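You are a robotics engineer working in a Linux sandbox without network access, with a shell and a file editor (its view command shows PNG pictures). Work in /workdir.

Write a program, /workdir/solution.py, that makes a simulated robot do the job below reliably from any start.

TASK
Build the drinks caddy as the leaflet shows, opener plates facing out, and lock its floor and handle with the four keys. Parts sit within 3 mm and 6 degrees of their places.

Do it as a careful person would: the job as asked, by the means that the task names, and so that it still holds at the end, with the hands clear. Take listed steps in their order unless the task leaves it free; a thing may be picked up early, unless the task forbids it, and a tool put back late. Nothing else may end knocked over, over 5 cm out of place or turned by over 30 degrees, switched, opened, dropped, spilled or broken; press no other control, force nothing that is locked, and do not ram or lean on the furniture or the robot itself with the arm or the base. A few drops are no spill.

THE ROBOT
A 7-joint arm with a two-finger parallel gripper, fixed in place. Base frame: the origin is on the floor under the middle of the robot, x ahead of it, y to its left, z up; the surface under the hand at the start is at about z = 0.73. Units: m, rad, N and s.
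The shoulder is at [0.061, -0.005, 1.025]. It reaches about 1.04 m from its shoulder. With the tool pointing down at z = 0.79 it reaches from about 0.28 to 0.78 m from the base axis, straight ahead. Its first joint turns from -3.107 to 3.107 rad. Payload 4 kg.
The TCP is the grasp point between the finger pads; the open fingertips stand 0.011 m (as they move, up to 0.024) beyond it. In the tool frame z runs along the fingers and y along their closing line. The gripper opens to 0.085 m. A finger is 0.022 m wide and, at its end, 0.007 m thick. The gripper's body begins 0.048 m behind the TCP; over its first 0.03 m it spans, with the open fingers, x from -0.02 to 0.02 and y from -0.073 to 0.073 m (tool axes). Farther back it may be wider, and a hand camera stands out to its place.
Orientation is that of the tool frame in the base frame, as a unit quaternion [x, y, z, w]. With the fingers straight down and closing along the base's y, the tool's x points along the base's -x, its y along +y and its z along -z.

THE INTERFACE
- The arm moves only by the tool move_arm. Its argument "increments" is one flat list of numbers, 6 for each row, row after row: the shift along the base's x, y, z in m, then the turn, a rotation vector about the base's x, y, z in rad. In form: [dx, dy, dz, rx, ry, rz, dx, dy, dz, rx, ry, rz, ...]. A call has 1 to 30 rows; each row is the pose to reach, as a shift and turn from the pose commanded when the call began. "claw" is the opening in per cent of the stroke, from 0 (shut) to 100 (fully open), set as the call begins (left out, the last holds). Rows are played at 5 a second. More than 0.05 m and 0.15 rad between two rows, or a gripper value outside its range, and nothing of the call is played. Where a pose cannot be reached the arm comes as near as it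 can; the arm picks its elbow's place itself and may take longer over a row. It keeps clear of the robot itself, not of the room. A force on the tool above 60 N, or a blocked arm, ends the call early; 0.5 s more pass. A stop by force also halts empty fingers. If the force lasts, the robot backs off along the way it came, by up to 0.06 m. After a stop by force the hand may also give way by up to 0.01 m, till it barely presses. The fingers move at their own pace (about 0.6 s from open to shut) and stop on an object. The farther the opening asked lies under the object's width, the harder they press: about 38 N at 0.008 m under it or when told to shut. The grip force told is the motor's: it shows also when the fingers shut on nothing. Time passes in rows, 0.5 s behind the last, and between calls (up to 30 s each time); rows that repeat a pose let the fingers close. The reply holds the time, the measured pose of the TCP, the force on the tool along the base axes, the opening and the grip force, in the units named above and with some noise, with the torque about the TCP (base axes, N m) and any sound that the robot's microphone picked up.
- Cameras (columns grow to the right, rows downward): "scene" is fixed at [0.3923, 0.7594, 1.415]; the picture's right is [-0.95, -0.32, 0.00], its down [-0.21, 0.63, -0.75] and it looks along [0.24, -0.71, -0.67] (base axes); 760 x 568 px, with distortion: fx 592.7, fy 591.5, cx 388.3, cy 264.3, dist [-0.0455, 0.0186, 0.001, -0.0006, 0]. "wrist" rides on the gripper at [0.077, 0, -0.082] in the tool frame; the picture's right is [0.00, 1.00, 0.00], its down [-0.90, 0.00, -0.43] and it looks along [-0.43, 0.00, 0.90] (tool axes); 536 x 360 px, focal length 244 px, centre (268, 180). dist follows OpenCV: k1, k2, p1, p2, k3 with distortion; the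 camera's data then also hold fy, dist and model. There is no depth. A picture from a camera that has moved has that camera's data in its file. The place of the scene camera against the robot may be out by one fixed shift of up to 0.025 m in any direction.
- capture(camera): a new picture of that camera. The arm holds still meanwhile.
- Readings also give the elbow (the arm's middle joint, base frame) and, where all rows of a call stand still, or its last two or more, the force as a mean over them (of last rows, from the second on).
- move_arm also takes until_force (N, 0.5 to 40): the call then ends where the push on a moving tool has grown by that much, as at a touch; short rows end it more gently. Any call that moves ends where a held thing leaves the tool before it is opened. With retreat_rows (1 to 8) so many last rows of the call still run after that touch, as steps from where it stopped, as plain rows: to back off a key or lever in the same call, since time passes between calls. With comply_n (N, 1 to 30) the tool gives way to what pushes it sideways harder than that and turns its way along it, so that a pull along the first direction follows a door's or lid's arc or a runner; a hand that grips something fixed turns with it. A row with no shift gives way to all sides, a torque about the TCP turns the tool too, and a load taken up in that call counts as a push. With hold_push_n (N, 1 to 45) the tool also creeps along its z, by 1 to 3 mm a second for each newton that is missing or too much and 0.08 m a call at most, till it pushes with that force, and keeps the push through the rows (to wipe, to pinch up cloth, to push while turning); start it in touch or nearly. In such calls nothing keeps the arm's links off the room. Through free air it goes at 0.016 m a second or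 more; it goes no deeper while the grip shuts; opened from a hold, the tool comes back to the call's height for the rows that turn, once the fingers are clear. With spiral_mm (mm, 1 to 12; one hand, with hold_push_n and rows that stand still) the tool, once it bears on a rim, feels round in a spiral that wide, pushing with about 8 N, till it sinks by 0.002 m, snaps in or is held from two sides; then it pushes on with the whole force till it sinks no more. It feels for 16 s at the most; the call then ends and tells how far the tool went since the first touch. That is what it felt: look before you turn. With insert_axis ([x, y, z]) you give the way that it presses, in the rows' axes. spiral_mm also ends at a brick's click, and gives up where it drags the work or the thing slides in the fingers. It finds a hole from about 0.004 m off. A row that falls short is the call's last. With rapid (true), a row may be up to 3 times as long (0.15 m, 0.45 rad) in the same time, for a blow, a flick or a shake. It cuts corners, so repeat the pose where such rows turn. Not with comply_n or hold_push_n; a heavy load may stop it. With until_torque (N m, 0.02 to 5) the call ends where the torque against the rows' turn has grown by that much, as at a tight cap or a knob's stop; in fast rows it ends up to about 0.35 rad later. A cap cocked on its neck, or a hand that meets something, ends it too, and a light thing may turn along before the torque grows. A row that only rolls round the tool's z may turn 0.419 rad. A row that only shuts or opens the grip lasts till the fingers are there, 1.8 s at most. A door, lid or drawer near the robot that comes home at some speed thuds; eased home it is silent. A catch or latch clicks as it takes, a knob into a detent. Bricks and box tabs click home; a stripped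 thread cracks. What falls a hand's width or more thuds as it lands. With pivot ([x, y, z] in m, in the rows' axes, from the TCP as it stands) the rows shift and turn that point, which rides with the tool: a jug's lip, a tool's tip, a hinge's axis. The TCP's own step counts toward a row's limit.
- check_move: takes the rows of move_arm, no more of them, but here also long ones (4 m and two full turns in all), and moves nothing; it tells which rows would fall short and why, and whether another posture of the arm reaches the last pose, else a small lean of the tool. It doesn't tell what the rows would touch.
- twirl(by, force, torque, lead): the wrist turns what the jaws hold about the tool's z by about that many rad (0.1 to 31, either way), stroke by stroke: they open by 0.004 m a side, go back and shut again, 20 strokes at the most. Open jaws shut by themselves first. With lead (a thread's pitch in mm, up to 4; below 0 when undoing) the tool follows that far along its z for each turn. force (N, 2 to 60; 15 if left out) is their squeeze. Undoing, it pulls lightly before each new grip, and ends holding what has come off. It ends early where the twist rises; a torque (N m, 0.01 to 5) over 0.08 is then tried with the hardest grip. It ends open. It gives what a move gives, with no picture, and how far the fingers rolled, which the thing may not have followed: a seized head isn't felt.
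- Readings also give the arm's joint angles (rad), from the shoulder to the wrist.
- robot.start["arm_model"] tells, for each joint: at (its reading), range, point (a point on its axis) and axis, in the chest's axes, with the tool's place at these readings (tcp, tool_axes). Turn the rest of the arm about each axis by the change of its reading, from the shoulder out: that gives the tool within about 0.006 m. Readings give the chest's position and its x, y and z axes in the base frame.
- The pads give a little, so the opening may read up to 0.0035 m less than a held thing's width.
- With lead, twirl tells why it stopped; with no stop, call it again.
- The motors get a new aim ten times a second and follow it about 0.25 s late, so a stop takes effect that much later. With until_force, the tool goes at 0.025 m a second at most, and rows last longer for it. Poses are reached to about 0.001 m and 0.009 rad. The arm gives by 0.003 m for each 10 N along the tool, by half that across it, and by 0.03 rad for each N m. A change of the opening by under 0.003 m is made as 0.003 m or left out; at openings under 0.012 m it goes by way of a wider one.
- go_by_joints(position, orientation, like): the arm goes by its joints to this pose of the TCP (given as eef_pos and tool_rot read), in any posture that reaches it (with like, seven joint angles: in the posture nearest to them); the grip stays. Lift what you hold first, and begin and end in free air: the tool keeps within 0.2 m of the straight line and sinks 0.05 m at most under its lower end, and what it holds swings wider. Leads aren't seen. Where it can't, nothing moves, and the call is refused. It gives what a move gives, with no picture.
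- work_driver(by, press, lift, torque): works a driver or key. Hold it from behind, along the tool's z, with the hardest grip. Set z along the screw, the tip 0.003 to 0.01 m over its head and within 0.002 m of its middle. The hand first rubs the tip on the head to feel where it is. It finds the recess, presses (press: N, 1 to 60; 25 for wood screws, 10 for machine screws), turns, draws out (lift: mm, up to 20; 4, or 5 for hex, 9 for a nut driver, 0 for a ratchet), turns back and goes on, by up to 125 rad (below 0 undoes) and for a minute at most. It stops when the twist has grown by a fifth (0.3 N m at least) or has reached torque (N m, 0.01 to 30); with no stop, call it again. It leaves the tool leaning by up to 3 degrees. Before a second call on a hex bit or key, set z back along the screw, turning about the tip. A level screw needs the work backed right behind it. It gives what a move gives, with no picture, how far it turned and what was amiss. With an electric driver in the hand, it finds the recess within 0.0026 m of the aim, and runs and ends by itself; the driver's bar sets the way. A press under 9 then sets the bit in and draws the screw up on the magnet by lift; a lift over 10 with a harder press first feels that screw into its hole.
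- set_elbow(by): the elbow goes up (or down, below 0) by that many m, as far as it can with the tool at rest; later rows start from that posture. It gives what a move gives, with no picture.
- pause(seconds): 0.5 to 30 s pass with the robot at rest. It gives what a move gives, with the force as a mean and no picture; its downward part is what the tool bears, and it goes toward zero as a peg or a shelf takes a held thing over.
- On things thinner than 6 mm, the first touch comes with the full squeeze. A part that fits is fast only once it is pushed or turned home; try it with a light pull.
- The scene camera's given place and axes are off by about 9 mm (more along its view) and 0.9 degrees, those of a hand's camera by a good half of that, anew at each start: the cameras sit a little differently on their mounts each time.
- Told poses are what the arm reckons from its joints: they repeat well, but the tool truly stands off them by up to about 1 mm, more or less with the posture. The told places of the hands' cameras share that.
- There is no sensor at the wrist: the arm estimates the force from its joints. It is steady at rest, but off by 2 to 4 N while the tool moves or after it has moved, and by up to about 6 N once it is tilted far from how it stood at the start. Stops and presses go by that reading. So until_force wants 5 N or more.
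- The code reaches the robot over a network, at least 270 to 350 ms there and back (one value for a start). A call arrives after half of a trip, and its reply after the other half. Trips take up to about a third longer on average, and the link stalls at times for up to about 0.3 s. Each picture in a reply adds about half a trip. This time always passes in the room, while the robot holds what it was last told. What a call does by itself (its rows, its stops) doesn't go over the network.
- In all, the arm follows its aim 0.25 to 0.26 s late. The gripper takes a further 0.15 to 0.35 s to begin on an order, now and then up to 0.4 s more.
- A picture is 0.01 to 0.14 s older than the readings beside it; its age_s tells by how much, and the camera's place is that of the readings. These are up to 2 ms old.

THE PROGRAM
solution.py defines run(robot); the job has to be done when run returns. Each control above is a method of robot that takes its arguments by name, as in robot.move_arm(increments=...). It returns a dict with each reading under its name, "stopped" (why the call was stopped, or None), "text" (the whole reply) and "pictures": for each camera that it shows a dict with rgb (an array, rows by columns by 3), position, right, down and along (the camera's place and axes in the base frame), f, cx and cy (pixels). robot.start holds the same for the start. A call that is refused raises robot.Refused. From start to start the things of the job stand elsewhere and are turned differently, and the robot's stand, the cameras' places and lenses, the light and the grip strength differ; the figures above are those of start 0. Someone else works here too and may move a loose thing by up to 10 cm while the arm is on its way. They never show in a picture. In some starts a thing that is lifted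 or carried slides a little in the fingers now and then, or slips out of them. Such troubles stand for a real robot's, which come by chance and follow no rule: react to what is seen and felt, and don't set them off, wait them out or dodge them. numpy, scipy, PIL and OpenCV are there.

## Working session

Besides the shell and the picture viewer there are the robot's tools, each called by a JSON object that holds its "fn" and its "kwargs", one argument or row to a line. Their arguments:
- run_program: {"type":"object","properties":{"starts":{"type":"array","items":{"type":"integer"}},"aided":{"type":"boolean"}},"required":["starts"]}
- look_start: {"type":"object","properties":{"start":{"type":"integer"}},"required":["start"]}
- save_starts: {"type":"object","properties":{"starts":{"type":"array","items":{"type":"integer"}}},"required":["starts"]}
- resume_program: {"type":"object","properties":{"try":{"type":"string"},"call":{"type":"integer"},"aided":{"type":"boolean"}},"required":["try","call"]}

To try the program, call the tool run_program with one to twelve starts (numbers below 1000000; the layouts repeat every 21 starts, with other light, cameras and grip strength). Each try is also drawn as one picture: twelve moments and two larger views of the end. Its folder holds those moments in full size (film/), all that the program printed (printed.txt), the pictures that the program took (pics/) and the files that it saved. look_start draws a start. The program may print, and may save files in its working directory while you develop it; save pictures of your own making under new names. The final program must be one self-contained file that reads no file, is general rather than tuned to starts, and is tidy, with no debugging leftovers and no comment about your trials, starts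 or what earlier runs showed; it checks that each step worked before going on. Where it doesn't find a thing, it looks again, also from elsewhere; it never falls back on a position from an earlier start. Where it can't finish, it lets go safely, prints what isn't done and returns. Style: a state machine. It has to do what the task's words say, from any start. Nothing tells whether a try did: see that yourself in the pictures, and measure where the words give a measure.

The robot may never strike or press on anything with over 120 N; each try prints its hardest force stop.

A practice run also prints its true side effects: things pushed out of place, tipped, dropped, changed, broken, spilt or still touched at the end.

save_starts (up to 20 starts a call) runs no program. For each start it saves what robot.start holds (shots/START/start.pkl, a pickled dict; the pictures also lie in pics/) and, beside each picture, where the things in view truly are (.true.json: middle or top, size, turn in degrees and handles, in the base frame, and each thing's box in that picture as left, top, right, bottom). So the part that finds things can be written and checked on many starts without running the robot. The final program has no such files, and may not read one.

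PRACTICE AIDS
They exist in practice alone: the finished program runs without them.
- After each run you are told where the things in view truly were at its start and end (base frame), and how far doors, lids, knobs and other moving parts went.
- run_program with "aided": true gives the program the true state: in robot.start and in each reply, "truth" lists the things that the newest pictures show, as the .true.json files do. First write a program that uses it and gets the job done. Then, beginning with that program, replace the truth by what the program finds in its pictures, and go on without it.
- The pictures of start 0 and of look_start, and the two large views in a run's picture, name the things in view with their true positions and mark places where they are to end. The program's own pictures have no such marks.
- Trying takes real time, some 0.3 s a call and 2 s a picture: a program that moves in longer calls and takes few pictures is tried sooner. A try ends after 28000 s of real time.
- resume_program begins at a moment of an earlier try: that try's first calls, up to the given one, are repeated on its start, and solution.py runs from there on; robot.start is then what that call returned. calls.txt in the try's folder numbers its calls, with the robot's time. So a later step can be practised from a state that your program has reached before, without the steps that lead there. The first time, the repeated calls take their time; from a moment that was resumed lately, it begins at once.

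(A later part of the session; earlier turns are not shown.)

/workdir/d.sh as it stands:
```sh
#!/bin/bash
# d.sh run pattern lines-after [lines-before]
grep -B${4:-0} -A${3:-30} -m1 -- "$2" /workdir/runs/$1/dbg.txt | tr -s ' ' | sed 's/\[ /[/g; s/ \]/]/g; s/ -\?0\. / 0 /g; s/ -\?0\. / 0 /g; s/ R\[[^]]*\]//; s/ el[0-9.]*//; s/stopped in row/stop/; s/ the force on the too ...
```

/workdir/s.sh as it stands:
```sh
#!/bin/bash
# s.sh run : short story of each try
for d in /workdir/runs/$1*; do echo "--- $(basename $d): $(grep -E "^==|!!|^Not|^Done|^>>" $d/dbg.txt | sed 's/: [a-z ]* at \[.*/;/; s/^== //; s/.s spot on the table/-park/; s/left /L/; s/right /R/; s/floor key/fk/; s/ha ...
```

{"fn": "run_program", "kwargs": {
  "starts": [128,129,130,131,132,133,134,135,136,137],
  "aided": true
}}

```text
start 128: the program ran to its end; ended at 824 s after 402 calls; force stops 0; side effects: none; picture: runs/023_start128/film.png
truly, at the start (base frame, m): caddy floor middle [0.609, 0.081, 0.742], turned -81.0 degrees; caddy end middle [0.615, 0.319, 0.844], turned 65.0 degrees; caddy side middle [0.638, 0.37, 0.774], turned -115.0 degrees; cross divider middle [0.66, 0.417, 0.762], turned -115.0 degrees; caddy end middle [0.714, -0.186, 0.844], turned -104.0 degrees; caddy side middle [0.7, -0.24, 0.774], turned -104.0 degrees; short divider middle [0.687, -0.29, 0.762], turned -104.0 degrees; caddy handle middle [0.747, 0.075, 0.739], turned -89.0 degrees; tusk key middle [0.624, -0.114, 0.751], turned 67.0 degrees; tusk key middle [0.666, 0.242, 0.751], turned -67.0 degrees; tusk key middle [0.503, -0.144, 0.751], turned 119.0 degrees; tusk key middle [0.528, 0.239, 0.751], turned -164.0 degrees; end rack middle [0.637, 0.366, 0.743], turned -115.0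 degrees; key block middle [0.468, 0.07, 0.742], turned -90.0 degrees
truly, at the end (base frame, m): caddy floor middle [0.612, 0.079, 0.742], turned -82.0 degrees; caddy end middle [0.602, 0.156, 0.836], turned 98.0 degrees; caddy side middle [0.684, 0.09, 0.79], turned 8.0 degrees; cross divider middle [0.613, 0.081, 0.802], turned 98.0 degrees; caddy end middle [0.623, 0.002, 0.836], turned -82.0 degrees; caddy side middle [0.541, 0.071, 0.79], turned 8.0 degrees; short divider middle [0.612, 0.08, 0.802], turned 8.0 degrees; caddy handle middle [0.612, 0.08, 0.911], turned 98.0 degrees; tusk key middle [0.6, 0.172, 0.919], turned -82.0 degrees; tusk key middle [0.625, -0.012, 0.919], turned -82.0 degrees; tusk key middle [0.624, -0.013, 0.753], turned 98.0 degrees; tusk key middle [0.599, 0.171, 0.753], turned -82.0 degrees; end rack middle [0.637, 0.366, 0.743], turned -115.0 degrees; key block middle [0.468, 0.07, 0.742], turned -90.0 degrees; caddy leaflet middle [0.885, 0.115, 0.863], turned -91.0 degrees
Done: the caddy is built and locked.

start 129: the program ran to its end; ended at 866 s after 416 calls; force stops 0; side effects: none; picture: runs/023_start129/film.png
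truly, at the start (base frame, m): caddy floor middle [0.572, 0.143, 0.742], turned -90.0 degrees; caddy end middle [0.563, 0.386, 0.844], turned 100.0 degrees; caddy side middle [0.554, 0.441, 0.774], turned -80.0 degrees; cross divider middle [0.546, 0.492, 0.762], turned -80.0 degrees; caddy end middle [0.535, -0.097, 0.844], turned -97.0 degrees; caddy side middle [0.528, -0.153, 0.774], turned -97.0 degrees; short divider middle [0.522, -0.204, 0.762], turned -97.0 degrees; caddy handle middle [0.693, 0.16, 0.739], turned -87.0 degrees; tusk key middle [0.433, -0.036, 0.751], turned 148.0 degrees; tusk key middle [0.399, 0.427, 0.751], turned 9.0 degrees; tusk key middle [0.42, -0.075, 0.751], turned 96.0 degrees; tusk key middle [0.616, -0.029, 0.751], turned 84.0 degrees; key block middle [0.418, 0.12, 0.742], turned -90.0 degrees; end rack middle [0.555, 0.437, 0.743], turned -80.0 degrees
truly, at the end (base frame, m): caddy floor middle [0.577, 0.141, 0.742], turned -90.0 degrees; caddy end middle [0.577, 0.219, 0.836], turned 90.0 degrees; caddy side middle [0.505, 0.142, 0.79], turned 0.0 degrees; cross divider middle [0.578, 0.143, 0.802], turned -90.0 degrees; caddy end middle [0.577, 0.063, 0.836], turned -90.0 degrees; caddy side middle [0.649, 0.142, 0.79], turned 0.0 degrees; short divider middle [0.578, 0.142, 0.802], turned 1.0 degrees; caddy handle middle [0.577, 0.141, 0.911], turned -90.0 degrees; tusk key middle [0.577, 0.048, 0.753], turned 90.0 degrees; tusk key middle [0.578, 0.048, 0.919], turned -90.0 degrees; tusk key middle [0.577, 0.234, 0.753], turned -90.0 degrees; tusk key middle [0.578, 0.234, 0.919], turned -90.0 degrees; end rack middle [0.555, 0.437, 0.743], turned -80.0 degrees; key block middle [0.418, 0.12, 0.742], turned -90.0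 degrees; caddy leaflet middle [0.828, 0.096, 0.863], turned -89.0 degrees
Done: the caddy is built and locked.

start 130: the program ran to its end; ended at 958 s after 463 calls; force stops 0; side effects: none; picture: runs/023_start130/film.png
truly, at the start (base frame, m): caddy floor middle [0.558, 0.245, 0.742], turned -90.0 degrees; caddy end middle [0.564, 0.441, 0.844], turned 84.0 degrees; caddy side middle [0.57, 0.497, 0.774], turned -96.0 degrees; cross divider middle [0.576, 0.549, 0.762], turned -96.0 degrees; caddy end middle [0.577, -0.023, 0.844], turned -87.0 degrees; caddy side middle [0.58, -0.079, 0.774], turned -87.0 degrees; short divider middle [0.583, -0.131, 0.762], turned -87.0 degrees; caddy handle middle [0.69, 0.212, 0.739], turned -81.0 degrees; tusk key middle [0.432, 0.413, 0.751], turned 130.0 degrees; tusk key middle [0.564, 0.038, 0.751], turned -167.0 degrees; tusk key middle [0.383, 0.047, 0.751], turned -106.0 degrees; tusk key middle [0.472, 0.07, 0.751], turned 2.0 degrees; key block middle [0.418, 0.22, 0.742], turned -90.0 degrees; board rack middle [0.58, -0.075, 0.743], turned -87.0 degrees; end rack middle [0.57, 0.493, 0.743], turned -96.0 degrees
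truly, at the end (base frame, m): caddy floor middle [0.564, 0.239, 0.742], turned -91.0 degrees; caddy end middle [0.566, 0.317, 0.836], turned 89.0 degrees; caddy side middle [0.637, 0.239, 0.79], turned 179.0 degrees; cross divider middle [0.565, 0.241, 0.802], turned -91.0 degrees; caddy end middle [0.563, 0.162, 0.836], turned -91.0 degrees; caddy side middle [0.493, 0.242, 0.79], turned -1.0 degrees; short divider middle [0.565, 0.241, 0.802], turned -1.0 degrees; caddy handle middle [0.565, 0.24, 0.911], turned -91.0 degrees; tusk key middle [0.563, 0.147, 0.919], turned -91.0 degrees; tusk key middle [0.566, 0.332, 0.919], turned -91.0 degrees; tusk key middle [0.566, 0.332, 0.753], turned 89.0 degrees; end rack middle [0.57, 0.493, 0.743], turned -96.0 degrees; key block middle [0.418, 0.22, 0.742], turned -90.0 degrees; caddy leaflet middle [0.874, 0.269, 0.863], turned -79.0 degrees
Done: the caddy is built and locked.

start 131: the program ran to its end; ended at 893 s after 451 calls; force stops 0; side effects: none; picture: runs/023_start131/film.png
truly, at the start (base frame, m): caddy floor middle [0.613, 0.22, 0.742], turned -90.0 degrees; caddy end middle [0.602, 0.458, 0.844], turned 126.0 degrees; caddy side middle [0.569, 0.503, 0.774], turned -54.0 degrees; cross divider middle [0.538, 0.545, 0.762], turned -54.0 degrees; caddy end middle [0.537, 0.022, 0.844], turned -95.0 degrees; caddy side middle [0.533, -0.034, 0.774], turned -95.0 degrees; short divider middle [0.529, -0.085, 0.762], turned -95.0 degrees; caddy handle middle [0.731, 0.208, 0.739], turned 89.0 degrees; tusk key middle [0.761, 0.374, 0.751], turned -41.0 degrees; tusk key middle [0.581, 0.363, 0.751], turned 11.0 degrees; tusk key middle [0.505, 0.169, 0.751], turned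 149.0 degrees; tusk key middle [0.618, -0.132, 0.751], turned -92.0 degrees; key block middle [0.468, 0.22, 0.742], turned -90.0 degrees; end rack middle [0.571, 0.5, 0.743], turned -54.0 degrees
truly, at the end (base frame, m): caddy floor middle [0.603, 0.218, 0.742], turned -90.0 degrees; caddy end middle [0.603, 0.296, 0.836], turned 90.0 degrees; caddy side middle [0.531, 0.219, 0.79], turned 0.0 degrees; cross divider middle [0.603, 0.22, 0.802], turned -90.0 degrees; caddy end middle [0.603, 0.141, 0.836], turned -90.0 degrees; caddy side middle [0.675, 0.22, 0.79], turned 0.0 degrees; short divider middle [0.603, 0.22, 0.802], turned 0.0 degrees; caddy handle middle [0.603, 0.218, 0.911], turned -90.0 degrees; tusk key middle [0.604, 0.125, 0.919], turned 90.0 degrees; tusk key middle [0.603, 0.125, 0.753], turned 90.0 degrees; tusk key middle [0.602, 0.311, 0.919], turned 90.0 degrees; tusk key middle [0.603, 0.311, 0.753], turned 90.0 degrees; end rack middle [0.571, 0.5, 0.743], turned -54.0 degrees; key block middle [0.468, 0.22, 0.742], turned -90.0 degrees; caddy leaflet middle [0.93, 0.235, 0.863], turned -87.0 degrees
Done: the caddy is built and locked.

start 132: the program ran to its end; ended at 709 s after 314 calls; force stops 0; side effects: caddy short is still touched; picture: runs/023_start132/film.png
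truly, at the start (base frame, m): caddy floor middle [0.546, 0.154, 0.742], turned -96.0 degrees; caddy end middle [0.478, 0.45, 0.844], turned 86.0 degrees; caddy side middle [0.482, 0.506, 0.774], turned -94.0 degrees; cross divider middle [0.486, 0.558, 0.762], turned -94.0 degrees; caddy end middle [0.567, -0.015, 0.844], turned -84.0 degrees; caddy side middle [0.574, -0.071, 0.774], turned -84.0 degrees; short divider middle [0.579, -0.122, 0.762], turned -84.0 degrees; caddy handle middle [0.689, 0.235, 0.739], turned -96.0 degrees; tusk key middle [0.558, 0.371, 0.751], turned 142.0 degrees; tusk key middle [0.426, 0.359, 0.751], turned -131.0 degrees; tusk key middle [0.398, 0.089, 0.751], turned -99.0 degrees; tusk key middle [0.695, 0.065, 0.751], turned -94.0 degrees; key block middle [0.418, 0.22, 0.742], turned -90.0 degrees; end rack middle [0.481, 0.502, 0.743], turned -94.0 degrees; board rack middle [0.573, -0.067, 0.743], turned -84.0 degrees; caddy leaflet middle [0.873, 0.303, 0.863], turned -82.0 degrees
truly, at the end (base frame, m): caddy floor middle [0.546, 0.166, 0.742], turned -97.0 degrees; caddy end middle [0.555, 0.242, 0.836], turned 83.0 degrees; caddy side middle [0.474, 0.173, 0.79], turned -7.0 degrees; cross divider middle [0.545, 0.164, 0.802], turned -97.0 degrees; caddy end middle [0.536, 0.088, 0.836], turned -97.0 degrees; caddy side middle [0.616, 0.155, 0.79], turned -7.0 degrees; short divider middle [0.545, 0.166, 0.866], turned 13.0 degrees; caddy handle middle [0.707, 0.233, 0.739], turned -72.0 degrees; tusk key middle [0.557, 0.258, 0.753], turned -97.0 degrees; tusk key middle [0.398, 0.089, 0.751], turned -99.0 degrees; tusk key middle [0.695, 0.065, 0.751], turned -94.0 degrees; key block middle [0.418, 0.22, 0.742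], turned -90.0 degrees; board rack middle [0.573, -0.066, 0.743], turned -84.0 degrees; caddy leaflet middle [0.873, 0.303, 0.863], turned -82.0 degrees; end rack middle [0.481, 0.502, 0.743], turned -94.0 degrees
Traceback (most recent call last):
  File "solution.py", line 2183, in run
    try: _run(Spy(robot))
         ~~~~^^^^^^^^^^^^
  File "solution.py", line 2090, in run
    state = state()
  File "solution.py", line 2173, in g
    try: r=f(self)
           ~^^^^^^
  File "solution.py", line 1931, in align
    a, b = NUDGES[self.tries]
           ~~~~~~^^^^^^^^^^^^
IndexError: list index out of range

start 133: the program ran to its end; ended at 982 s after 473 calls; force stops 0; side effects: none; picture: runs/023_start133/film.png
truly, at the start (base frame, m): caddy floor middle [0.574, 0.125, 0.742], turned -93.0 degrees; caddy end middle [0.557, 0.363, 0.844], turned 74.0 degrees; caddy side middle [0.572, 0.417, 0.774], turned -106.0 degrees; cross divider middle [0.586, 0.467, 0.762], turned -106.0 degrees; caddy end middle [0.605, -0.123, 0.844], turned -70.0 degrees; caddy side middle [0.625, -0.176, 0.774], turned -70.0 degrees; short divider middle [0.643, -0.224, 0.762], turned -70.0 degrees; caddy handle middle [0.72, 0.152, 0.739], turned -91.0 degrees; tusk key middle [0.395, -0.023, 0.751], turned 131.0 degrees; tusk key middle [0.388, 0.302, 0.751], turned 83.0 degrees; tusk key middle [0.581, 0.273, 0.751], turned 98.0 degrees; tusk key middle [0.466, -0.052, 0.751], turned -169.0 degrees; end rack middle [0.571, 0.413, 0.743], turned -106.0 degrees; key block middle [0.418, 0.12, 0.742], turned -90.0 degrees
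truly, at the end (base frame, m): caddy floor middle [0.579, 0.126, 0.742], turned -93.0 degrees; caddy end middle [0.583, 0.204, 0.836], turned 87.0 degrees; caddy side middle [0.507, 0.131, 0.79], turned -3.0 degrees; cross divider middle [0.58, 0.128, 0.802], turned -93.0 degrees; caddy end middle [0.575, 0.048, 0.836], turned -93.0 degrees; caddy side middle [0.651, 0.124, 0.79], turned -3.0 degrees; short divider middle [0.58, 0.127, 0.802], turned -3.0 degrees; caddy handle middle [0.579, 0.126, 0.911], turned -93.0 degrees; tusk key middle [0.584, 0.218, 0.919], turned -93.0 degrees; tusk key middle [0.574, 0.033, 0.753], turned -93.0 degrees; tusk key middle [0.575, 0.034, 0.919], turned -93.0 degrees; tusk key middle [0.585, 0.219, 0.753], turned -93.0 degrees; end rack middle [0.571, 0.413, 0.743], turned -106.0 degrees; key block middle [0.418, 0.12, 0.742], turned -90.0 degrees; caddy leaflet middle [0.853, 0.187, 0.863], turned -89.0 degrees
Done: the caddy is built and locked.

start 134: the program ran to its end; ended at 851 s after 436 calls; force stops 0; side effects: none; picture: runs/023_start134/film.png
truly, at the start (base frame, m): caddy floor middle [0.613, 0.174, 0.742], turned -92.0 degrees; caddy end middle [0.614, 0.347, 0.844], turned 79.0 degrees; caddy side middle [0.625, 0.402, 0.774], turned -101.0 degrees; cross divider middle [0.635, 0.453, 0.762], turned -101.0 degrees; caddy end middle [0.521, -0.083, 0.844], turned -96.0 degrees; caddy side middle [0.516, -0.139, 0.774], turned -96.0 degrees; short divider middle [0.51, -0.19, 0.762], turned -96.0 degrees; caddy handle middle [0.739, 0.166, 0.739], turned -90.0 degrees; tusk key middle [0.521, 0.448, 0.751], turned -109.0 degrees; tusk key middle [0.515, 0.025, 0.751],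 turned 35.0 degrees; tusk key middle [0.578, 0.0, 0.751], turned 107.0 degrees; tusk key middle [0.689, -0.002, 0.751], turned -102.0 degrees; board rack middle [0.516, -0.135, 0.743], turned -96.0 degrees; polishing cloth middle [0.58, -0.43, 0.751], its own corners [[0.493, -0.396, 0.739], [0.539, -0.439, 0.732], [0.542, -0.483, 0.755], [0.703, -0.343, 0.731]], 28% lying open; oil bottle middle [0.758, -0.38, 0.767], turned -90.0 degrees
truly, at the end (base frame, m): caddy floor middle [0.612, 0.173, 0.742], turned -92.0 degrees; caddy end middle [0.615, 0.252, 0.836], turned 88.0 degrees; caddy side middle [0.684, 0.173, 0.79], turned -2.0 degrees; cross divider middle [0.613, 0.175, 0.802], turned 88.0 degrees; caddy end middle [0.61, 0.096, 0.836], turned -92.0 degrees; caddy side middle [0.541, 0.177, 0.79], turned -2.0 degrees; short divider middle [0.612, 0.175, 0.802], turned -2.0 degrees; caddy handle middle [0.612, 0.173, 0.911], turned -92.0 degrees; tusk key middle [0.614, 0.266, 0.919], turned -92.0 degrees; tusk key middle [0.615, 0.266, 0.753], turned 88.0 degrees; tusk key middle [0.609, 0.081, 0.919], turned -92.0 degrees; end rack middle [0.624, 0.398, 0.743], turned -101.0 degrees; key block middle [0.468, 0.17, 0.742], turned -90.0 degrees; caddy leaflet middle [0.876, 0.203, 0.863], turned -89.0 degrees
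Done: the caddy is built and locked.

start 135: the program ran to its end; ended at 980 s after 406 calls; force stops 0; side effects: none; picture: runs/023_start135/film.png
truly, at the start (base frame, m): caddy floor middle [0.546, 0.097, 0.742], turned -89.0 degrees; caddy end middle [0.628, 0.344, 0.844], turned 101.0 degrees; caddy side middle [0.617, 0.399, 0.774], turned -79.0 degrees; cross divider middle [0.607, 0.45, 0.762], turned -79.0 degrees; caddy end middle [0.518, -0.081, 0.844], turned -75.0 degrees; caddy side middle [0.532, -0.135, 0.774], turned -75.0 degrees; short divider middle [0.546, -0.185, 0.762], turned -75.0 degrees; caddy handle middle [0.693, 0.131, 0.739], turned -81.0 degrees; tusk key middle [0.56, 0.239, 0.751], turned -46.0 degrees; tusk key middle [0.659, -0.049, 0.751], turned 23.0 degrees; tusk key middle [0.458, 0.4, 0.751], turned 61.0 degrees; tusk key middle [0.388, -0.021, 0.751], turned -103.0 degrees; board rack middle [0.531, -0.131, 0.743], turned -75.0 degrees; polishing cloth middle [0.53, -0.48, 0.751], its own corners [[0.442, -0.446, 0.739], [0.489, -0.489, 0.732], [0.492, -0.533, 0.755], [0.653, -0.393, 0.731]], 28% lying open; oil bottle middle [0.708, -0.43, 0.767], turned -90.0 degrees; board wax tin middle [0.708, -0.53, 0.744], turned -90.0 degrees
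truly, at the end (base frame, m): caddy floor middle [0.552, 0.11, 0.742], turned -90.0 degrees; caddy end middle [0.552, 0.188, 0.836], turned 89.0 degrees; caddy side middle [0.48, 0.11, 0.79], turned 0.0 degrees; cross divider middle [0.546, 0.267, 0.733], turned 0.0 degrees; caddy end middle [0.552, 0.032, 0.836], turned -90.0 degrees; caddy side middle [0.624, 0.111, 0.79], turned 0.0 degrees; short divider middle [0.546, -0.185, 0.762], turned -75.0 degrees; caddy handle middle [0.693, 0.131, 0.739], turned -81.0 degrees; tusk key middle [0.553, 0.203, 0.753], turned 89.0 degrees; tusk key middle [0.388, -0.021, 0.751], turned -103.0 degrees; end rack middle [0.618, 0.395, 0.743], turned -79.0 degrees
Not done, because the short divider is not to be seen. Still to be put in: cross divider, short divider, handle's first end, handle, left handle key, right handle key.

start 136: the program ran to its end; ended at 839 s after 403 calls; force stops 0; side effects: none; picture: runs/023_start136/film.png
truly, at the start (base frame, m): caddy floor middle [0.662, 0.138, 0.742], turned -84.0 degrees; caddy end middle [0.639, 0.317, 0.844], turned 109.0 degrees; caddy side middle [0.621, 0.37, 0.774], turned -71.0 degrees; cross divider middle [0.603, 0.419, 0.762], turned -71.0 degrees; caddy end middle [0.737, -0.095, 0.844], turned -114.0 degrees; caddy side middle [0.713, -0.146, 0.774], turned -114.0 degrees; short divider middle [0.692, -0.194, 0.762], turned -114.0 degrees; caddy handle middle [0.809, 0.219, 0.739], turned 96.0 degrees; tusk key middle [0.825, -0.001, 0.751], turned -144.0 degrees; tusk key middle [0.59, -0.017, 0.751], turned 24.0 degrees; tusk key middle [0.57, -0.111, 0.751], turned -32.0 degrees; tusk key middle [0.489, -0.007, 0.751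], turned -89.0 degrees; polishing cloth middle [0.63, -0.48, 0.751], its own corners [[0.543, -0.446, 0.739], [0.589, -0.489, 0.732], [0.592, -0.533, 0.755], [0.753, -0.393, 0.731]], 28% lying open; board rack middle [0.715, -0.143, 0.743], turned -114.0 degrees; oil bottle middle [0.808, -0.43, 0.767], turned -90.0 degrees
truly, at the end (base frame, m): caddy floor middle [0.666, 0.135, 0.742], turned -86.0 degrees; caddy end middle [0.661, 0.213, 0.836], turned 94.0 degrees; caddy side middle [0.739, 0.142, 0.79], turned -176.0 degrees; cross divider middle [0.667, 0.136, 0.802], turned -86.0 degrees; caddy end middle [0.673, 0.057, 0.836], turned -86.0 degrees; caddy side middle [0.595, 0.131, 0.79], turned 4.0 degrees; short divider middle [0.667, 0.136, 0.802], turned 5.0 degrees; caddy handle middle [0.667, 0.135, 0.911], turned 94.0 degrees; tusk key middle [0.674, 0.042, 0.919], turned -86.0 degrees; tusk key middle [0.661, 0.227, 0.919], turned 94.0 degrees; tusk key middle [0.66, 0.227, 0.753], turned 94.0 degrees; end rack middle [0.622, 0.366, 0.743], turned -71.0 degrees; key block middle [0.518, 0.12, 0.742], turned -90.0 degrees
Done: the caddy is built and locked.

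start 137: the program ran to its end; ended at 1024 s after 490 calls; force stops 0; side effects: none; picture: runs/023_start137/film.png
truly, at the start (base frame, m): caddy floor middle [0.627, 0.208, 0.742], turned -88.0 degrees; caddy end middle [0.491, 0.447, 0.844], turned 57.0 degrees; caddy side middle [0.521, 0.494, 0.774], turned -123.0 degrees; cross divider middle [0.549, 0.538, 0.762], turned -123.0 degrees; caddy end middle [0.567, -0.022, 0.844], turned -123.0 degrees; caddy side middle [0.537, -0.069, 0.774], turned -123.0 degrees; short divider middle [0.509, -0.113, 0.762], turned -123.0 degrees; caddy handle middle [0.76, 0.22, 0.739], turned -86.0 degrees; tusk key middle [0.51, 0.319, 0.751], turned -21.0 degrees; tusk key middle [0.429, 0.076, 0.751], turned -164.0 degrees; tusk key middle [0.74, 0.044, 0.751], turned -115.0 degrees; tusk key middle [0.705, 0.36, 0.751], turned -139.0 degrees; key block middle [0.468, 0.22, 0.742], turned -90.0 degrees; end rack middle [0.519, 0.491, 0.743], turned -123.0 degrees; board rack middle [0.539, -0.066, 0.743], turned -123.0 degrees; caddy leaflet middle [0.921, 0.299, 0.863], turned -83.0 degrees
truly, at the end (base frame, m): caddy floor middle [0.614, 0.204, 0.742], turned -89.0 degrees; caddy end middle [0.612, 0.282, 0.836], turned 91.0 degrees; caddy side middle [0.542, 0.203, 0.79], turned 1.0 degrees; cross divider middle [0.614, 0.204, 0.802], turned -89.0 degrees; caddy end middle [0.615, 0.127, 0.836], turned -89.0 degrees; caddy side middle [0.686, 0.205, 0.79], turned 1.0 degrees; short divider middle [0.614, 0.204, 0.802], turned 1.0 degrees; caddy handle middle [0.614, 0.203, 0.911], turned -89.0 degrees; tusk key middle [0.612, 0.296, 0.919], turned -89.0 degrees; tusk key middle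 [0.612, 0.297, 0.753], turned 91.0 degrees; tusk key middle [0.614, 0.111, 0.919], turned -90.0 degrees; end rack middle [0.519, 0.491, 0.743], turned -123.0 degrees; key block middle [0.468, 0.22, 0.742], turned -90.0 degrees; caddy leaflet middle [0.921, 0.299, 0.863], turned -83.0 degrees
Done: the caddy is built and locked.
```

```bash
cd /workdir; ./s.sh 023 1100; grep -h "^cpu" runs/023*/dbg.txt | tr '\n' ' '
```

```text
--- 023_start128: handle-park;  2 key-park; Lend; Rend; Lfk; Rfk; far side; near side; cross; short; h1; handle; Lhk; Rhk; Done: caddy is built and locked. 
--- 023_start129: handle-park; !! approach : handle is not where it was key-park; Lend; handle-park; Rend; Lfk; Rfk; far side; near side; cross; short; h1; handle; Lhk; hm; Rhk; Done: caddy is built and locked. 
--- 023_start130: key-park; !! leave : key is not where it was  2 key-park; Lend; Rend; Lfk; Rfk; far side; near side; cross; short; h1; !! approach : handle is not where it was h1; handle; Lhk; Rhk; Done: caddy is built and locked. 
--- 023_start131: handle-park;  2 key-park; floor's site; Lend; Rend; Lfk; Rfk; far side; near side; cross; short; h1; handle; Lhk; key-park; Rhk; !! retry key keeps sliding in fingers Done: caddy is built and locked. 
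--- 023_start132: handle-park; floor's site; Lend; Rend; Lfk; Rfk; far side; near side; cross; short;  6 !! retry short does not go in !! insert : short does not go in 
--- 023_start133: key-park; Lend; handle-park; Rend; Lfk; Rfk; far side; near side; cross; short; h1; !! carry : arm did not get to its pose (stopped in row 8: held thing Lthe tool; commanded pose is now measured one) !! list_things : key is not to be seen h1; handle; Lhk; !! retry key keeps sliding in fingers hm; Rhk; Done: caddy is built and locked. 
--- 023_start134: handle-park;  3 key-park; Lend; Rend; Lfk; Rfk; far side; near side; cross; short; h1; handle; Lhk; Rhk; !! retry key keeps sliding in fingers Done: caddy is built and locked. 
--- 023_start135: key-park; floor's site; Lend; Rend; Lfk; Rfk; !! retry key keeps sliding in fingers far side; near side; cross; !! retry cross keeps sliding in fingers !! carry : arm did not get to its pose (stopped in row 1: held thing Lthe tool; commanded pose is now measured one)  10 !! list_things : short is not to be seen Not done, because short is not to be seen. Still to be put in: cross divider, short divider, h1, handle, Lhk, Rhandle key. 
--- 023_start136: handle-park; key-park; Lend; Rend; Lfk; Rfk; far side; near side; cross; short; h1; handle; hm; Lhk; Rhk; Done: caddy is built and locked. 
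--- 023_start137:  2 key-park; floor's site; Lend; Rend; Lfk; Rfk; far side; near side; cross; !! retry cross does not go in short; h1; handle; hm; Lhk; Rhk;  4 !! retry Rhk does not go in !! retry key keeps sliding in fingers !! reseat : arm did not get to its pose (None) Done: caddy is built and locked. 
cpu 39 cpu 49 cpu 63 cpu 38 cpu 34 cpu 84 cpu 41 cpu 293 cpu 43 cpu 46 
```

```bash
cd /workdir; ./d.sh 023_start132 "== short" 75 3
```

```text
seated 0.9 0.9 176 [-0.6 -0.5 0.7 -0.1 0.5 -0.]
truth floor [0.546, 0.164, 0.742] -97.0 t0: end[78, -1, 0]/-0/t0 side[-1, 71, 24]/-90/t0 cross divider[0, -1, 48]/-180/t0 end[-79, -1, 0]/-180/t0 side[0, -73, 24]/-90/t0 
choose
== short divider: short divider at [0.579, -0.123, 0.738] merit 8.7 grip [0. -16.1 60.1] z [-0. -0.1 -0.9]
[226] 455s m3 [-0.2 -0.2 119.6 -0.0 -0.0 -0.0] -> [0.5684, 0.1607, 0.987] F[0.9, 1.7, 0.6] w14.9 
[227] 456s m1 [0. 0 0 0 0 0.] c28 -> [0.5684, 0.1608, 0.9869] F[0.7, 1.7, 0.4] w23.9 
[228] 459s m7 [27.2 -281.8 0.2 0.0 -8.7 13.2] -> [0.5952, -0.1195, 0.9883] F[-0.5, 3.9, -1.1] w23.9 
[229] 461s m4 [0.0 -0.4 -149.9 0.0 -0.0 -0.0] -> [0.5954, -0.1206, 0.8379] F[-0.5, 2.1, 2.2] w23.9 
[230] picture 56
refit short divider x1 score 0.9 n132 off [0.6 0.3 -0.1 0 0 -0.1]
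take
[231] 465s m8 [0. 0 -40. 0 0 0.] u12 -> [0.5948, -0.1208, 0.798] F[1.5, 2.6, 0.7] w23.9 
[232] 466s m1 [0. 0 0 0 0 0.] c0 -> [0.5949, -0.1207, 0.7983] F[1.5, 2.7, 0.8] w5.9 
lift
[233] 468s m3 [0. 0 35. 0 0 -0.] -> [0.5955, -0.1214, 0.8333] F[-0.3, 1.8, 0.1] w5.9 
carry
[234] 470s m7 [0.2 -0.4 208.8 -0.0 -0.0 0.0] -> [0.595, -0.1216, 1.0425] F[-0.7, 1.6, -0.6] w5.9 
[235] 474s m14 [-52.0 301.3 -0.1 0.0 0.0 96.6] -> [0.5437, 0.1802, 1.0421] F[1.5, 0.9, 1.1] w5.9 
[236] picture 57
slid? 0.8 0.9 [-0.6 0.0 2.6 0 -6.3 -0.0]
refit_hold short divider x1 score 0.9 n85 off [-0.6 0.0 2.6 0 -6.3 -0.0]
[237] 476s m1 [0.1 -1.3 -0.5 6.1 1.5 -0.0] -> [0.543, 0.1791, 1.0406] F[1.9, 1.1, -1.0] w5.9 
[238] 478s m5 [0.1 -0.1 -136.8 0 0.0 -0.] -> [0.544, 0.1789, 0.9041] F[1.4, 1.6, 0.1] w5.9 
align
?? short divider is 8 mm off the model: [0.546, 0.167, 0.866] yaw 13.0 tilt 7
[239] picture 58
slid? 0.9 0.9 [-0.2 -0.0 3.7 0 -0.2 -0.0]
refit_hold short divider x1 score 0.9 n87 off [-0.0 -0.0 0 0 -0.0 -0.0]
refit floor x8 score 0.8 n786 off [-0.6 0.5 0.6 0 0.0 -0.1]
[240] 480s m3 [4.4 -0.3 -11.9 -0.0 0.0 -20.2] -> [0.5479, 0.1782, 0.8923] F[1.2, 0.7, 0.6] w5.9 
insert
[241] 487s m30 [-2.0 0.2 -6.1 0 0 0.] u15 -> [0.5469, 0.1786, 0.8863] F[2.6, 1.9, 1.0] w5.9 
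[242] 492s m22 [1.8 -0.2 -8.9 -0.0 0.0 0.0] u15 -> [0.5484, 0.1782, 0.8773] F[0.3, 1.6, 0.1] w5.9 
[243] 499s m30 [1.9 0.5 -14.5 -0.0 0 0.0] u15 -> [0.5489, 0.178, 0.864] F[-1.3, 0.3, 3.9] w5.9 
[244] 505s m23 [-1.6 -0.2 -4.8 0.0 -0.0 -0.] u15 -> [0.5482, 0.1785, 0.8636] F[0.1, 1.0, 11.0] w5.9 
gone [28.7] of 30.5
!! retry the short divider does not go in
[245] 507s m5 [0. 0 34. 0 0 -0.] -> [0.5482, 0.1791, 0.8921] F[0.0, 1.4, -0.8] w5.9 
[246] 508s m1 [-0.0 -0.2 0.0 -0.0 0.0 0.0] -> [0.5482, 0.1791, 0.8917] F[-0.1, 1.3, -0.9] w5.9 
align
?? short divider is 6 mm off the model: [0.547, 0.167, 0.854] yaw -7.0 tilt 5
[247] picture 59
slid? 0.9 0.9 [0.1 -0.0 3.8 0 -0.9 0.0]
refit_hold short divider x1 score 0.9 n87 off [0.0 -0.0 0 0 0 0.0]
refit floor x8 score 0.7 n855 off [0.4 0.8 0.6 0.0 0 -0.3]
[248] 510s m1 [-0.7 0.2 0.2 0 0 0.] -> [0.5471, 0.1785, 0.8927] F[-0.3, 1.0, 0.7] w5.9 
insert
[249] 517s m30 [-2.0 0.2 -6.1 0 0 0.] u15 -> [0.5465, 0.1787, 0.8867] F[2.6, 1.7, -0.3] w5.9 
[250] 522s m22 [1.6 -0.1 -8.9 -0.0 0.1 -0.0] u15 -> [0.5472, 0.1788, 0.877] F[-0.7, 2.2, 0.1] w5.9 
[251] 529s m30 [2.0 0.4 -14.4 0.0 -0.0 -0.0] u15 -> [0.5484, 0.178, 0.8636] F[0.3, 0.7, 4.8] w5.9 
[252] 534s m23 [-1.7 -0.1 -4.6 0.1 -0.0 -0.0] u15 -> [0.5479, 0.1788, 0.8632] F[0.8, 1.8, 11.1] w5.9 
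gone [29.1] of 30.5
!! retry the short divider does not go in
[253] 536s m5 [0. 0 34. 0 0 0.] -> [0.5473, 0.1786, 0.8923] F[0.5, 0.7, 0.0] w5.9 
[254] 537s m1 [-0.0 0.0 0.0 0.0 -0.0 -0.0] -> [0.5473, 0.1786, 0.8919] F[0.6, 0.9, 0.0] w5.9 
align
?? short divider is 6 mm off the model: [0.546, 0.167, 0.854] yaw -7.0 tilt 5
[255] picture 60
slid? 0.9 0.9 [0.2 -0.0 4.3 0 -1.1 0.0]
refit_hold short divider x1 score 0.9 n87 off [0.0 -0.0 0 0 0.0 0.0]
refit floor x8 score 0.8 n857 off [0.2 0.8 0.5 0.0 0 -0.0]
[256] 540s m1 [0.5 0.4 0.0 0 0 -0.] -> [0.548, 0.1794, 0.8929] F[0.5, 0.4, 0.0] w5.9 
insert
[257] 546s m30 [-2.0 0.2 -6.1 0 0 0.] u15 -> [0.5461, 0.18, 0.8869] F[1.1, 1.0, 1.6] w5.9 
[258] 552s m22 [1.9 -0.4 -9.0 0.0 0.0 -0.] u15 -> [0.5474, 0.1792, 0.877] F[0.5, 1.6, 0.7] w5.9 
[259] 558s m30 [2.1 0.4 -14.4 0.0 -0.0 -0.0] u15 -> [0.5489, 0.1789, 0.8634] F[-2.8, 0.2, 2.9] w5.9 
[260] 564s m23 [-1.7 -0.2 -4.5 0.0 -0.0 0.0] u15 -> [0.5484, 0.1791, 0.8632] F[-0.8, 0.6, 11.2] w5.9 
gone [29.2] of 30.5
!! retry the short divider does not go in
[261] 566s m5 [0. 0 34. 0 0 0.] -> [0.5479, 0.1794, 0.8923] F[-0.7, 0.4, 1.1] w5.9 
[262] 567s m1 [-0.0 -0.0 0.0 -0.0 0.0 0.0] -> [0.5477, 0.1796, 0.8921] F[-0.5, 0.3, 1.3] w5.9 
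align
?? short divider is 5 mm off the model: [0.546, 0.167, 0.855] yaw -7.0 tilt 5
[263] picture 61
slid? 0.9 0.9 [0.2 0 4.1 0 -1.5 -0.0]
refit_hold short divider x1 score 0.9 n87 off [0.0 0.0 0 0 0.0 -0.0]
refit floor x8 score 0.7 n854 off [1.3 -0.4 0.7 0.0 0.0 0.1]
[264] 569s m1 [-1.9 1.1 0.0 0 0 -0.] -> [0.5461, 0.1809, 0.8919] F[0.6, 1.2, 0.8] w5.9 
insert
```

```bash
cd /workdir; ./d.sh 023_start135 "== cross" 90 0; cat dev/show.py
```

```text
== cross divider: cross divider at [0.608, 0.45, 0.738] merit 5.7 grip [0. -22. 53.4] z [-0. 0 -1.]
[218] 418s m3 [0.1 0.5 120.3 0.2 -0.0 -0.1] -> [0.4814, 0.1264, 0.9835] F[0.2, -0.2, -0.2] w16.8 
[219] 419s m1 [0. 0 0 0 0 0.] c28 -> [0.4813, 0.1266, 0.9833] F[0.3, 0.0, 0.0] w23.5 
[220] 423s m14 [88.4 305.1 -0.0 0.1 0.1 100.8] -> [0.5701, 0.4314, 0.9826] F[-1.3, -0.9, 1.2] w23.5 
[221] 425s m4 [16.2 14.0 -151.7 0.0 -0.1 -0.0] -> [0.5863, 0.4451, 0.8323] F[-0.5, -0.6, 1.6] w24.0 
[222] picture 53
refit cross divider x1 score 0.9 n217 off [0.1 -0.2 0.2 0 0 0.0]
[223] 426s m1 [-0.2 -0.0 -0.2 0 0 -0.] -> [0.586, 0.4452, 0.8309] F[-0.5, 0.2, 0.9] w23.5 
take
[224] 429s m8 [0. 0 -40. 0 0 0.] u12 -> [0.5859, 0.4454, 0.7909] F[0.3, 0.2, -0.4] w23.5 
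[225] 430s m1 [0. 0 0 0 0 0.] c0 -> [0.5858, 0.4454, 0.7908] F[0.3, 0.2, -0.4] w6.0 
lift
[226] 432s m3 [0. 0 35. 0 0 -0.] -> [0.5853, 0.4455, 0.8263] F[-1.7, -1.1, 0.5] w6.0 
carry
[227] 434s m8 [-34.6 -28.9 210.6 0.0 0.0 0.1] -> [0.5505, 0.4162, 1.0363] F[-0.7, 0.6, -0.5] w6.0 
[228] 440s m26 [24.2 -305.9 0.1 0.0 0 168.6] -> [0.5758, 0.1107, 1.0375] F[-1.1, -1.0, -0.5] w6.0 
?? cross divider is 18 mm off the model: [0.555, 0.111, 1.001] yaw 90.0 tilt 7
[229] picture 54
slid? 0.7 0.9 [-0.6 0.0 3.8 0.0 7.4 0.0]
refit_hold cross divider x1 score 0.9 n159 off [-0.6 0.0 3.8 0.0 7.4 0.0]
[230] 443s m5 [2.8 -0.0 -136.5 -0.0 7.4 0.0] -> [0.5789, 0.1101, 0.9006] F[-0.2, -0.6, 0.4] w6.0 
align
[231] picture 55
slid? 0.9 0.9 [0.0 0.0 -0.2 0.0 0.1 -0.0]
refit_hold cross divider x1 score 0.9 n159 off [-0. 0.0 -0.0 0.0 0.0 -0.0]
refit floor x7 score 0.7 n898 off [-0.4 -0.6 0.4 0 -0.0 0.0]
!! retry the cross divider keeps sliding in the fingers
reseat
[232] 446s m5 [0.6 0.5 139.7 -0.0 0.2 0.1] -> [0.5786, 0.111, 1.0404] F[0.3, -0.7, -1.6] w6.0 
[233] 448s m6 [-9.8 163.1 -0.0 0.0 -0.2 25.6] -> [0.5694, 0.274, 1.0409] F[-0.4, 0.5, -0.1] w6.0 
[234] picture 56
slid? 0.9 0.9 [0.0 -0.0 -0.2 0 0.1 0.0]
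refit_hold cross divider x1 score 0.9 n157 off [-0. -0.0 -0.0 -0.0 0.0 0.0]
[235] 451s m8 [-0.0 -0.0 -222.0 0.0 0.0 0.1] -> [0.5693, 0.2744, 0.8177] F[-1.0, -0.2, -0.3] w6.0 
[236] 456s m30 [0. 0 -41.8 0 0 0.] u7 -> [0.5692, 0.2747, 0.7869] F[0.0, 1.1, -0.1] w6.0 stop 19: force
[237] 457s m1 [0. 0 0 0 0 0.] c18 -> [0.5692, 0.2748, 0.7868] F[0.0, 1.1, -0.5] w14.9 
[238] picture 57
refit cross divider x1 score 0.9 n320 off [-0.0 -0.2 0.4 -0.0 0 0.0]
[239] 459s m1 [-2.4 -1.1 -3.4 3.1 -6.6 -0.0] -> [0.5664, 0.2739, 0.7834] F[-0.2, 0.0, 0.0] w14.9 
[240] 460s m1 [0. 0 0 0 0 0.] c0 -> [0.5666, 0.2734, 0.7837] F[0.3, -0.3, -0.1] w6.0 
lift
[241] 461s m3 [0. 0 35. 0 0 -0.] -> [0.5669, 0.274, 0.8189] F[-0.7, 0.0, 0.0] w4.1 
carry
[242] 462s m8 [0.1 0.2 218.8 -0.1 0.0 -0.0] -> [0.566, 0.2733, 0.8398] F[-0.4, -1.0, 0.1] w0.0 stop 1: the held thing left the tool; the commande
!! trouble in carry : the arm did not get to its pose (stop 1: the held thing left the tool; the commanded pose is now the measured one)
recover
[243] 464s m1 [0. 0 0 0 0 0.] c0 -> [0.5663, 0.2735, 0.8396] F[-0.8, -0.4, -0.1] w0.0 
[244] 465s m1 [0. 0 0 0 0 0.] c18 -> [0.5663, 0.2735, 0.8396] F[-0.8, -0.3, 0.0] w14.9 
[245] 467s m5 [0. 0 40. 0 0 0.] -> [0.5662, 0.2734, 0.8] F[-1.3, 0.7, 0.6] w14.9 
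search
[246] 469s m4 [0.1 0.0 164.5 0.0 0.0 -0.] -> [0.566, 0.2733, 1.044] F[-0.7, 0.2, -0.4] w14.9 
[247] 471s m1 [0. 0 0 0 0 0.] c35 -> [0.566, 0.2732, 1.0438] F[-0.8, 0.2, -0.4] w30.0 
[248] 474s m5 [-120.9 -123.3 0.1 5.8 -25.1 -25.3] -> [0.4447, 0.1494, 1.0448] F[-0.1, 0.1, -0.1] w30.0 
?? cross divider lies at [0.546, 0.267, 0.733] yaw 0.0 tilt 90
[249] picture 58
[250] 476s m8 [0.1 -319.8 -0.0 0.0 0.0 -0.0] -> [0.4447, -0.1708, 1.0443] F[-0.4, 0.6, 0.8] w30.0 
?? cross divider lies at [0.546, 0.267, 0.733] yaw 0.0 tilt 90
[251] picture 59
[252] 479s m5 [180.1 0.2 0.2 -0.0 0.0 -0.0] -> [0.6251, -0.1701, 1.0444] F[-0.3, 0.7, -0.2] w30.0 
?? cross divider lies at [0.546, 0.267, 0.733] yaw 0.0 tilt 90
[253] picture 60
[254] 482s m8 [0.0 320.0 0.0 0.0 -0.0 0.0] -> [0.6248, 0.1503, 1.0446] F[-0.9, 0.6, -0.4] w30.0 
?? cross divider lies at [0.546, 0.267, 0.733] yaw 0.0 tilt 90
[255] picture 61
[256] 485s m7 [-39.8 299.9 0.0 0.0 0.0 0.0] -> [0.585, 0.4497, 1.0447] F[0.4, 1.0, 1.3] w30.0 
?? cross divider lies at [0.546, 0.267, 0.733] yaw 0.0 tilt 90
[257] picture 62
[258] 488s m4 [-159.9 20.0 -0.1 0.0 0.0 0.0] -> [0.4256, 0.47, 1.0443] F[-0.4, 1.3, 0.8] w30.0 
?? cross divider lies at [0.546, 0.267, 0.733] yaw 0.0 tilt 90
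[259] picture 63
list_things
try cross divider 0.1 [0.6 0.4 0.7] [0. 0 1.]
try cross divider 0.3 [0.5 -0.1 0.7] [0. 0 1.]
try cross divider 0.5 [0.5 0.2 0.7] [0. 0 1.]
try cross divider 0.4 [0.5 0.2 0.7] [0. 0 1.]
try cross divider 0.2 [0.5 0.2 0.8] [0. 1. 0.]
try cross divider 0.1 [0.4 0.2 0.8] [0. 1. 0.]
try cross divider 0.7 [0.5 0.2 0.7] [-1. 0 0.]
try cross divider 0.5 [0.5 0.2 0.7] [-1. 0 0.]
try short divider 0.1 [0.6 0.4 0.7] [0. 0 1.]
try short divider 0.5 [0.5 -0.1 0.7] [0. 0 1.]
try short divider 0.1 [0.6 -0.2 0.7] [0. 0 1.]
try short divider 0.1 [0.6 -0.2 0.7] [0. 0 1.]
try short divider 0.0 [0.4 -0.1 0.8] [0. 1. 0.]
try short divider 0.4 [0.6 -0.4 0.7] [-1. 0 0.]
try short divider 0.2 [0.5 -0.2 0.7] [-1. 0 0.]
try short divider 0.1 [0.6 -0.2 0.7] [0. 0 1.]
try short divider 0.1 [0.6 -0.2 0.7] [0. 0 1.]
try short divider 0.1 [0.4 -0.1 0.8] [0. 1. 0.]
try short divider 0.1 [0.5 -0.2 0.7] [-1. 0 0.]
try short divider 0.2 [0.6 -0.5 0.7] [-1. 0 0.]
from lib import *
def entries(run):
    L=pickle.load(open(f"/workdir/runs/{run}"+'/log.pkl','rb')) if '/' not in run else pickle.load(open(run,'rb'))
    for x in L: x['picture']['rgb']=cv2.imdecode(x['picture']['rgb'],1)
    return L
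def view_of(x):
    ln=Lens(); ln.mount=x['mount']; ln.zoom=x.get('zoom',1); return View(x['picture'],x['opening'],ln)
def things_of(x,key='after'): return [Thing(k,p) for k,p,b in x.get(key) or x['things']]
if __name__=='__main__':
    run=sys.argv[1]; L=entries(run+'/' if 0 else run); ims=[]; sc=2 if len(sys.argv)<=6 else 1
    for a in sys.argv[2:]:
        x=L[int(a.rstrip('rb'))]; v=view_of(x)
        ims.append(draw(v,[] if a[-1]=='r' else things_of(x,'things' if a[-1]=='b' else 'after'),sc=sc))
    sheet(ims)
```

```bash
cd /workdir/dev; python show.py 023_start132 57 58 59 57r
```

```text
(no output)
```

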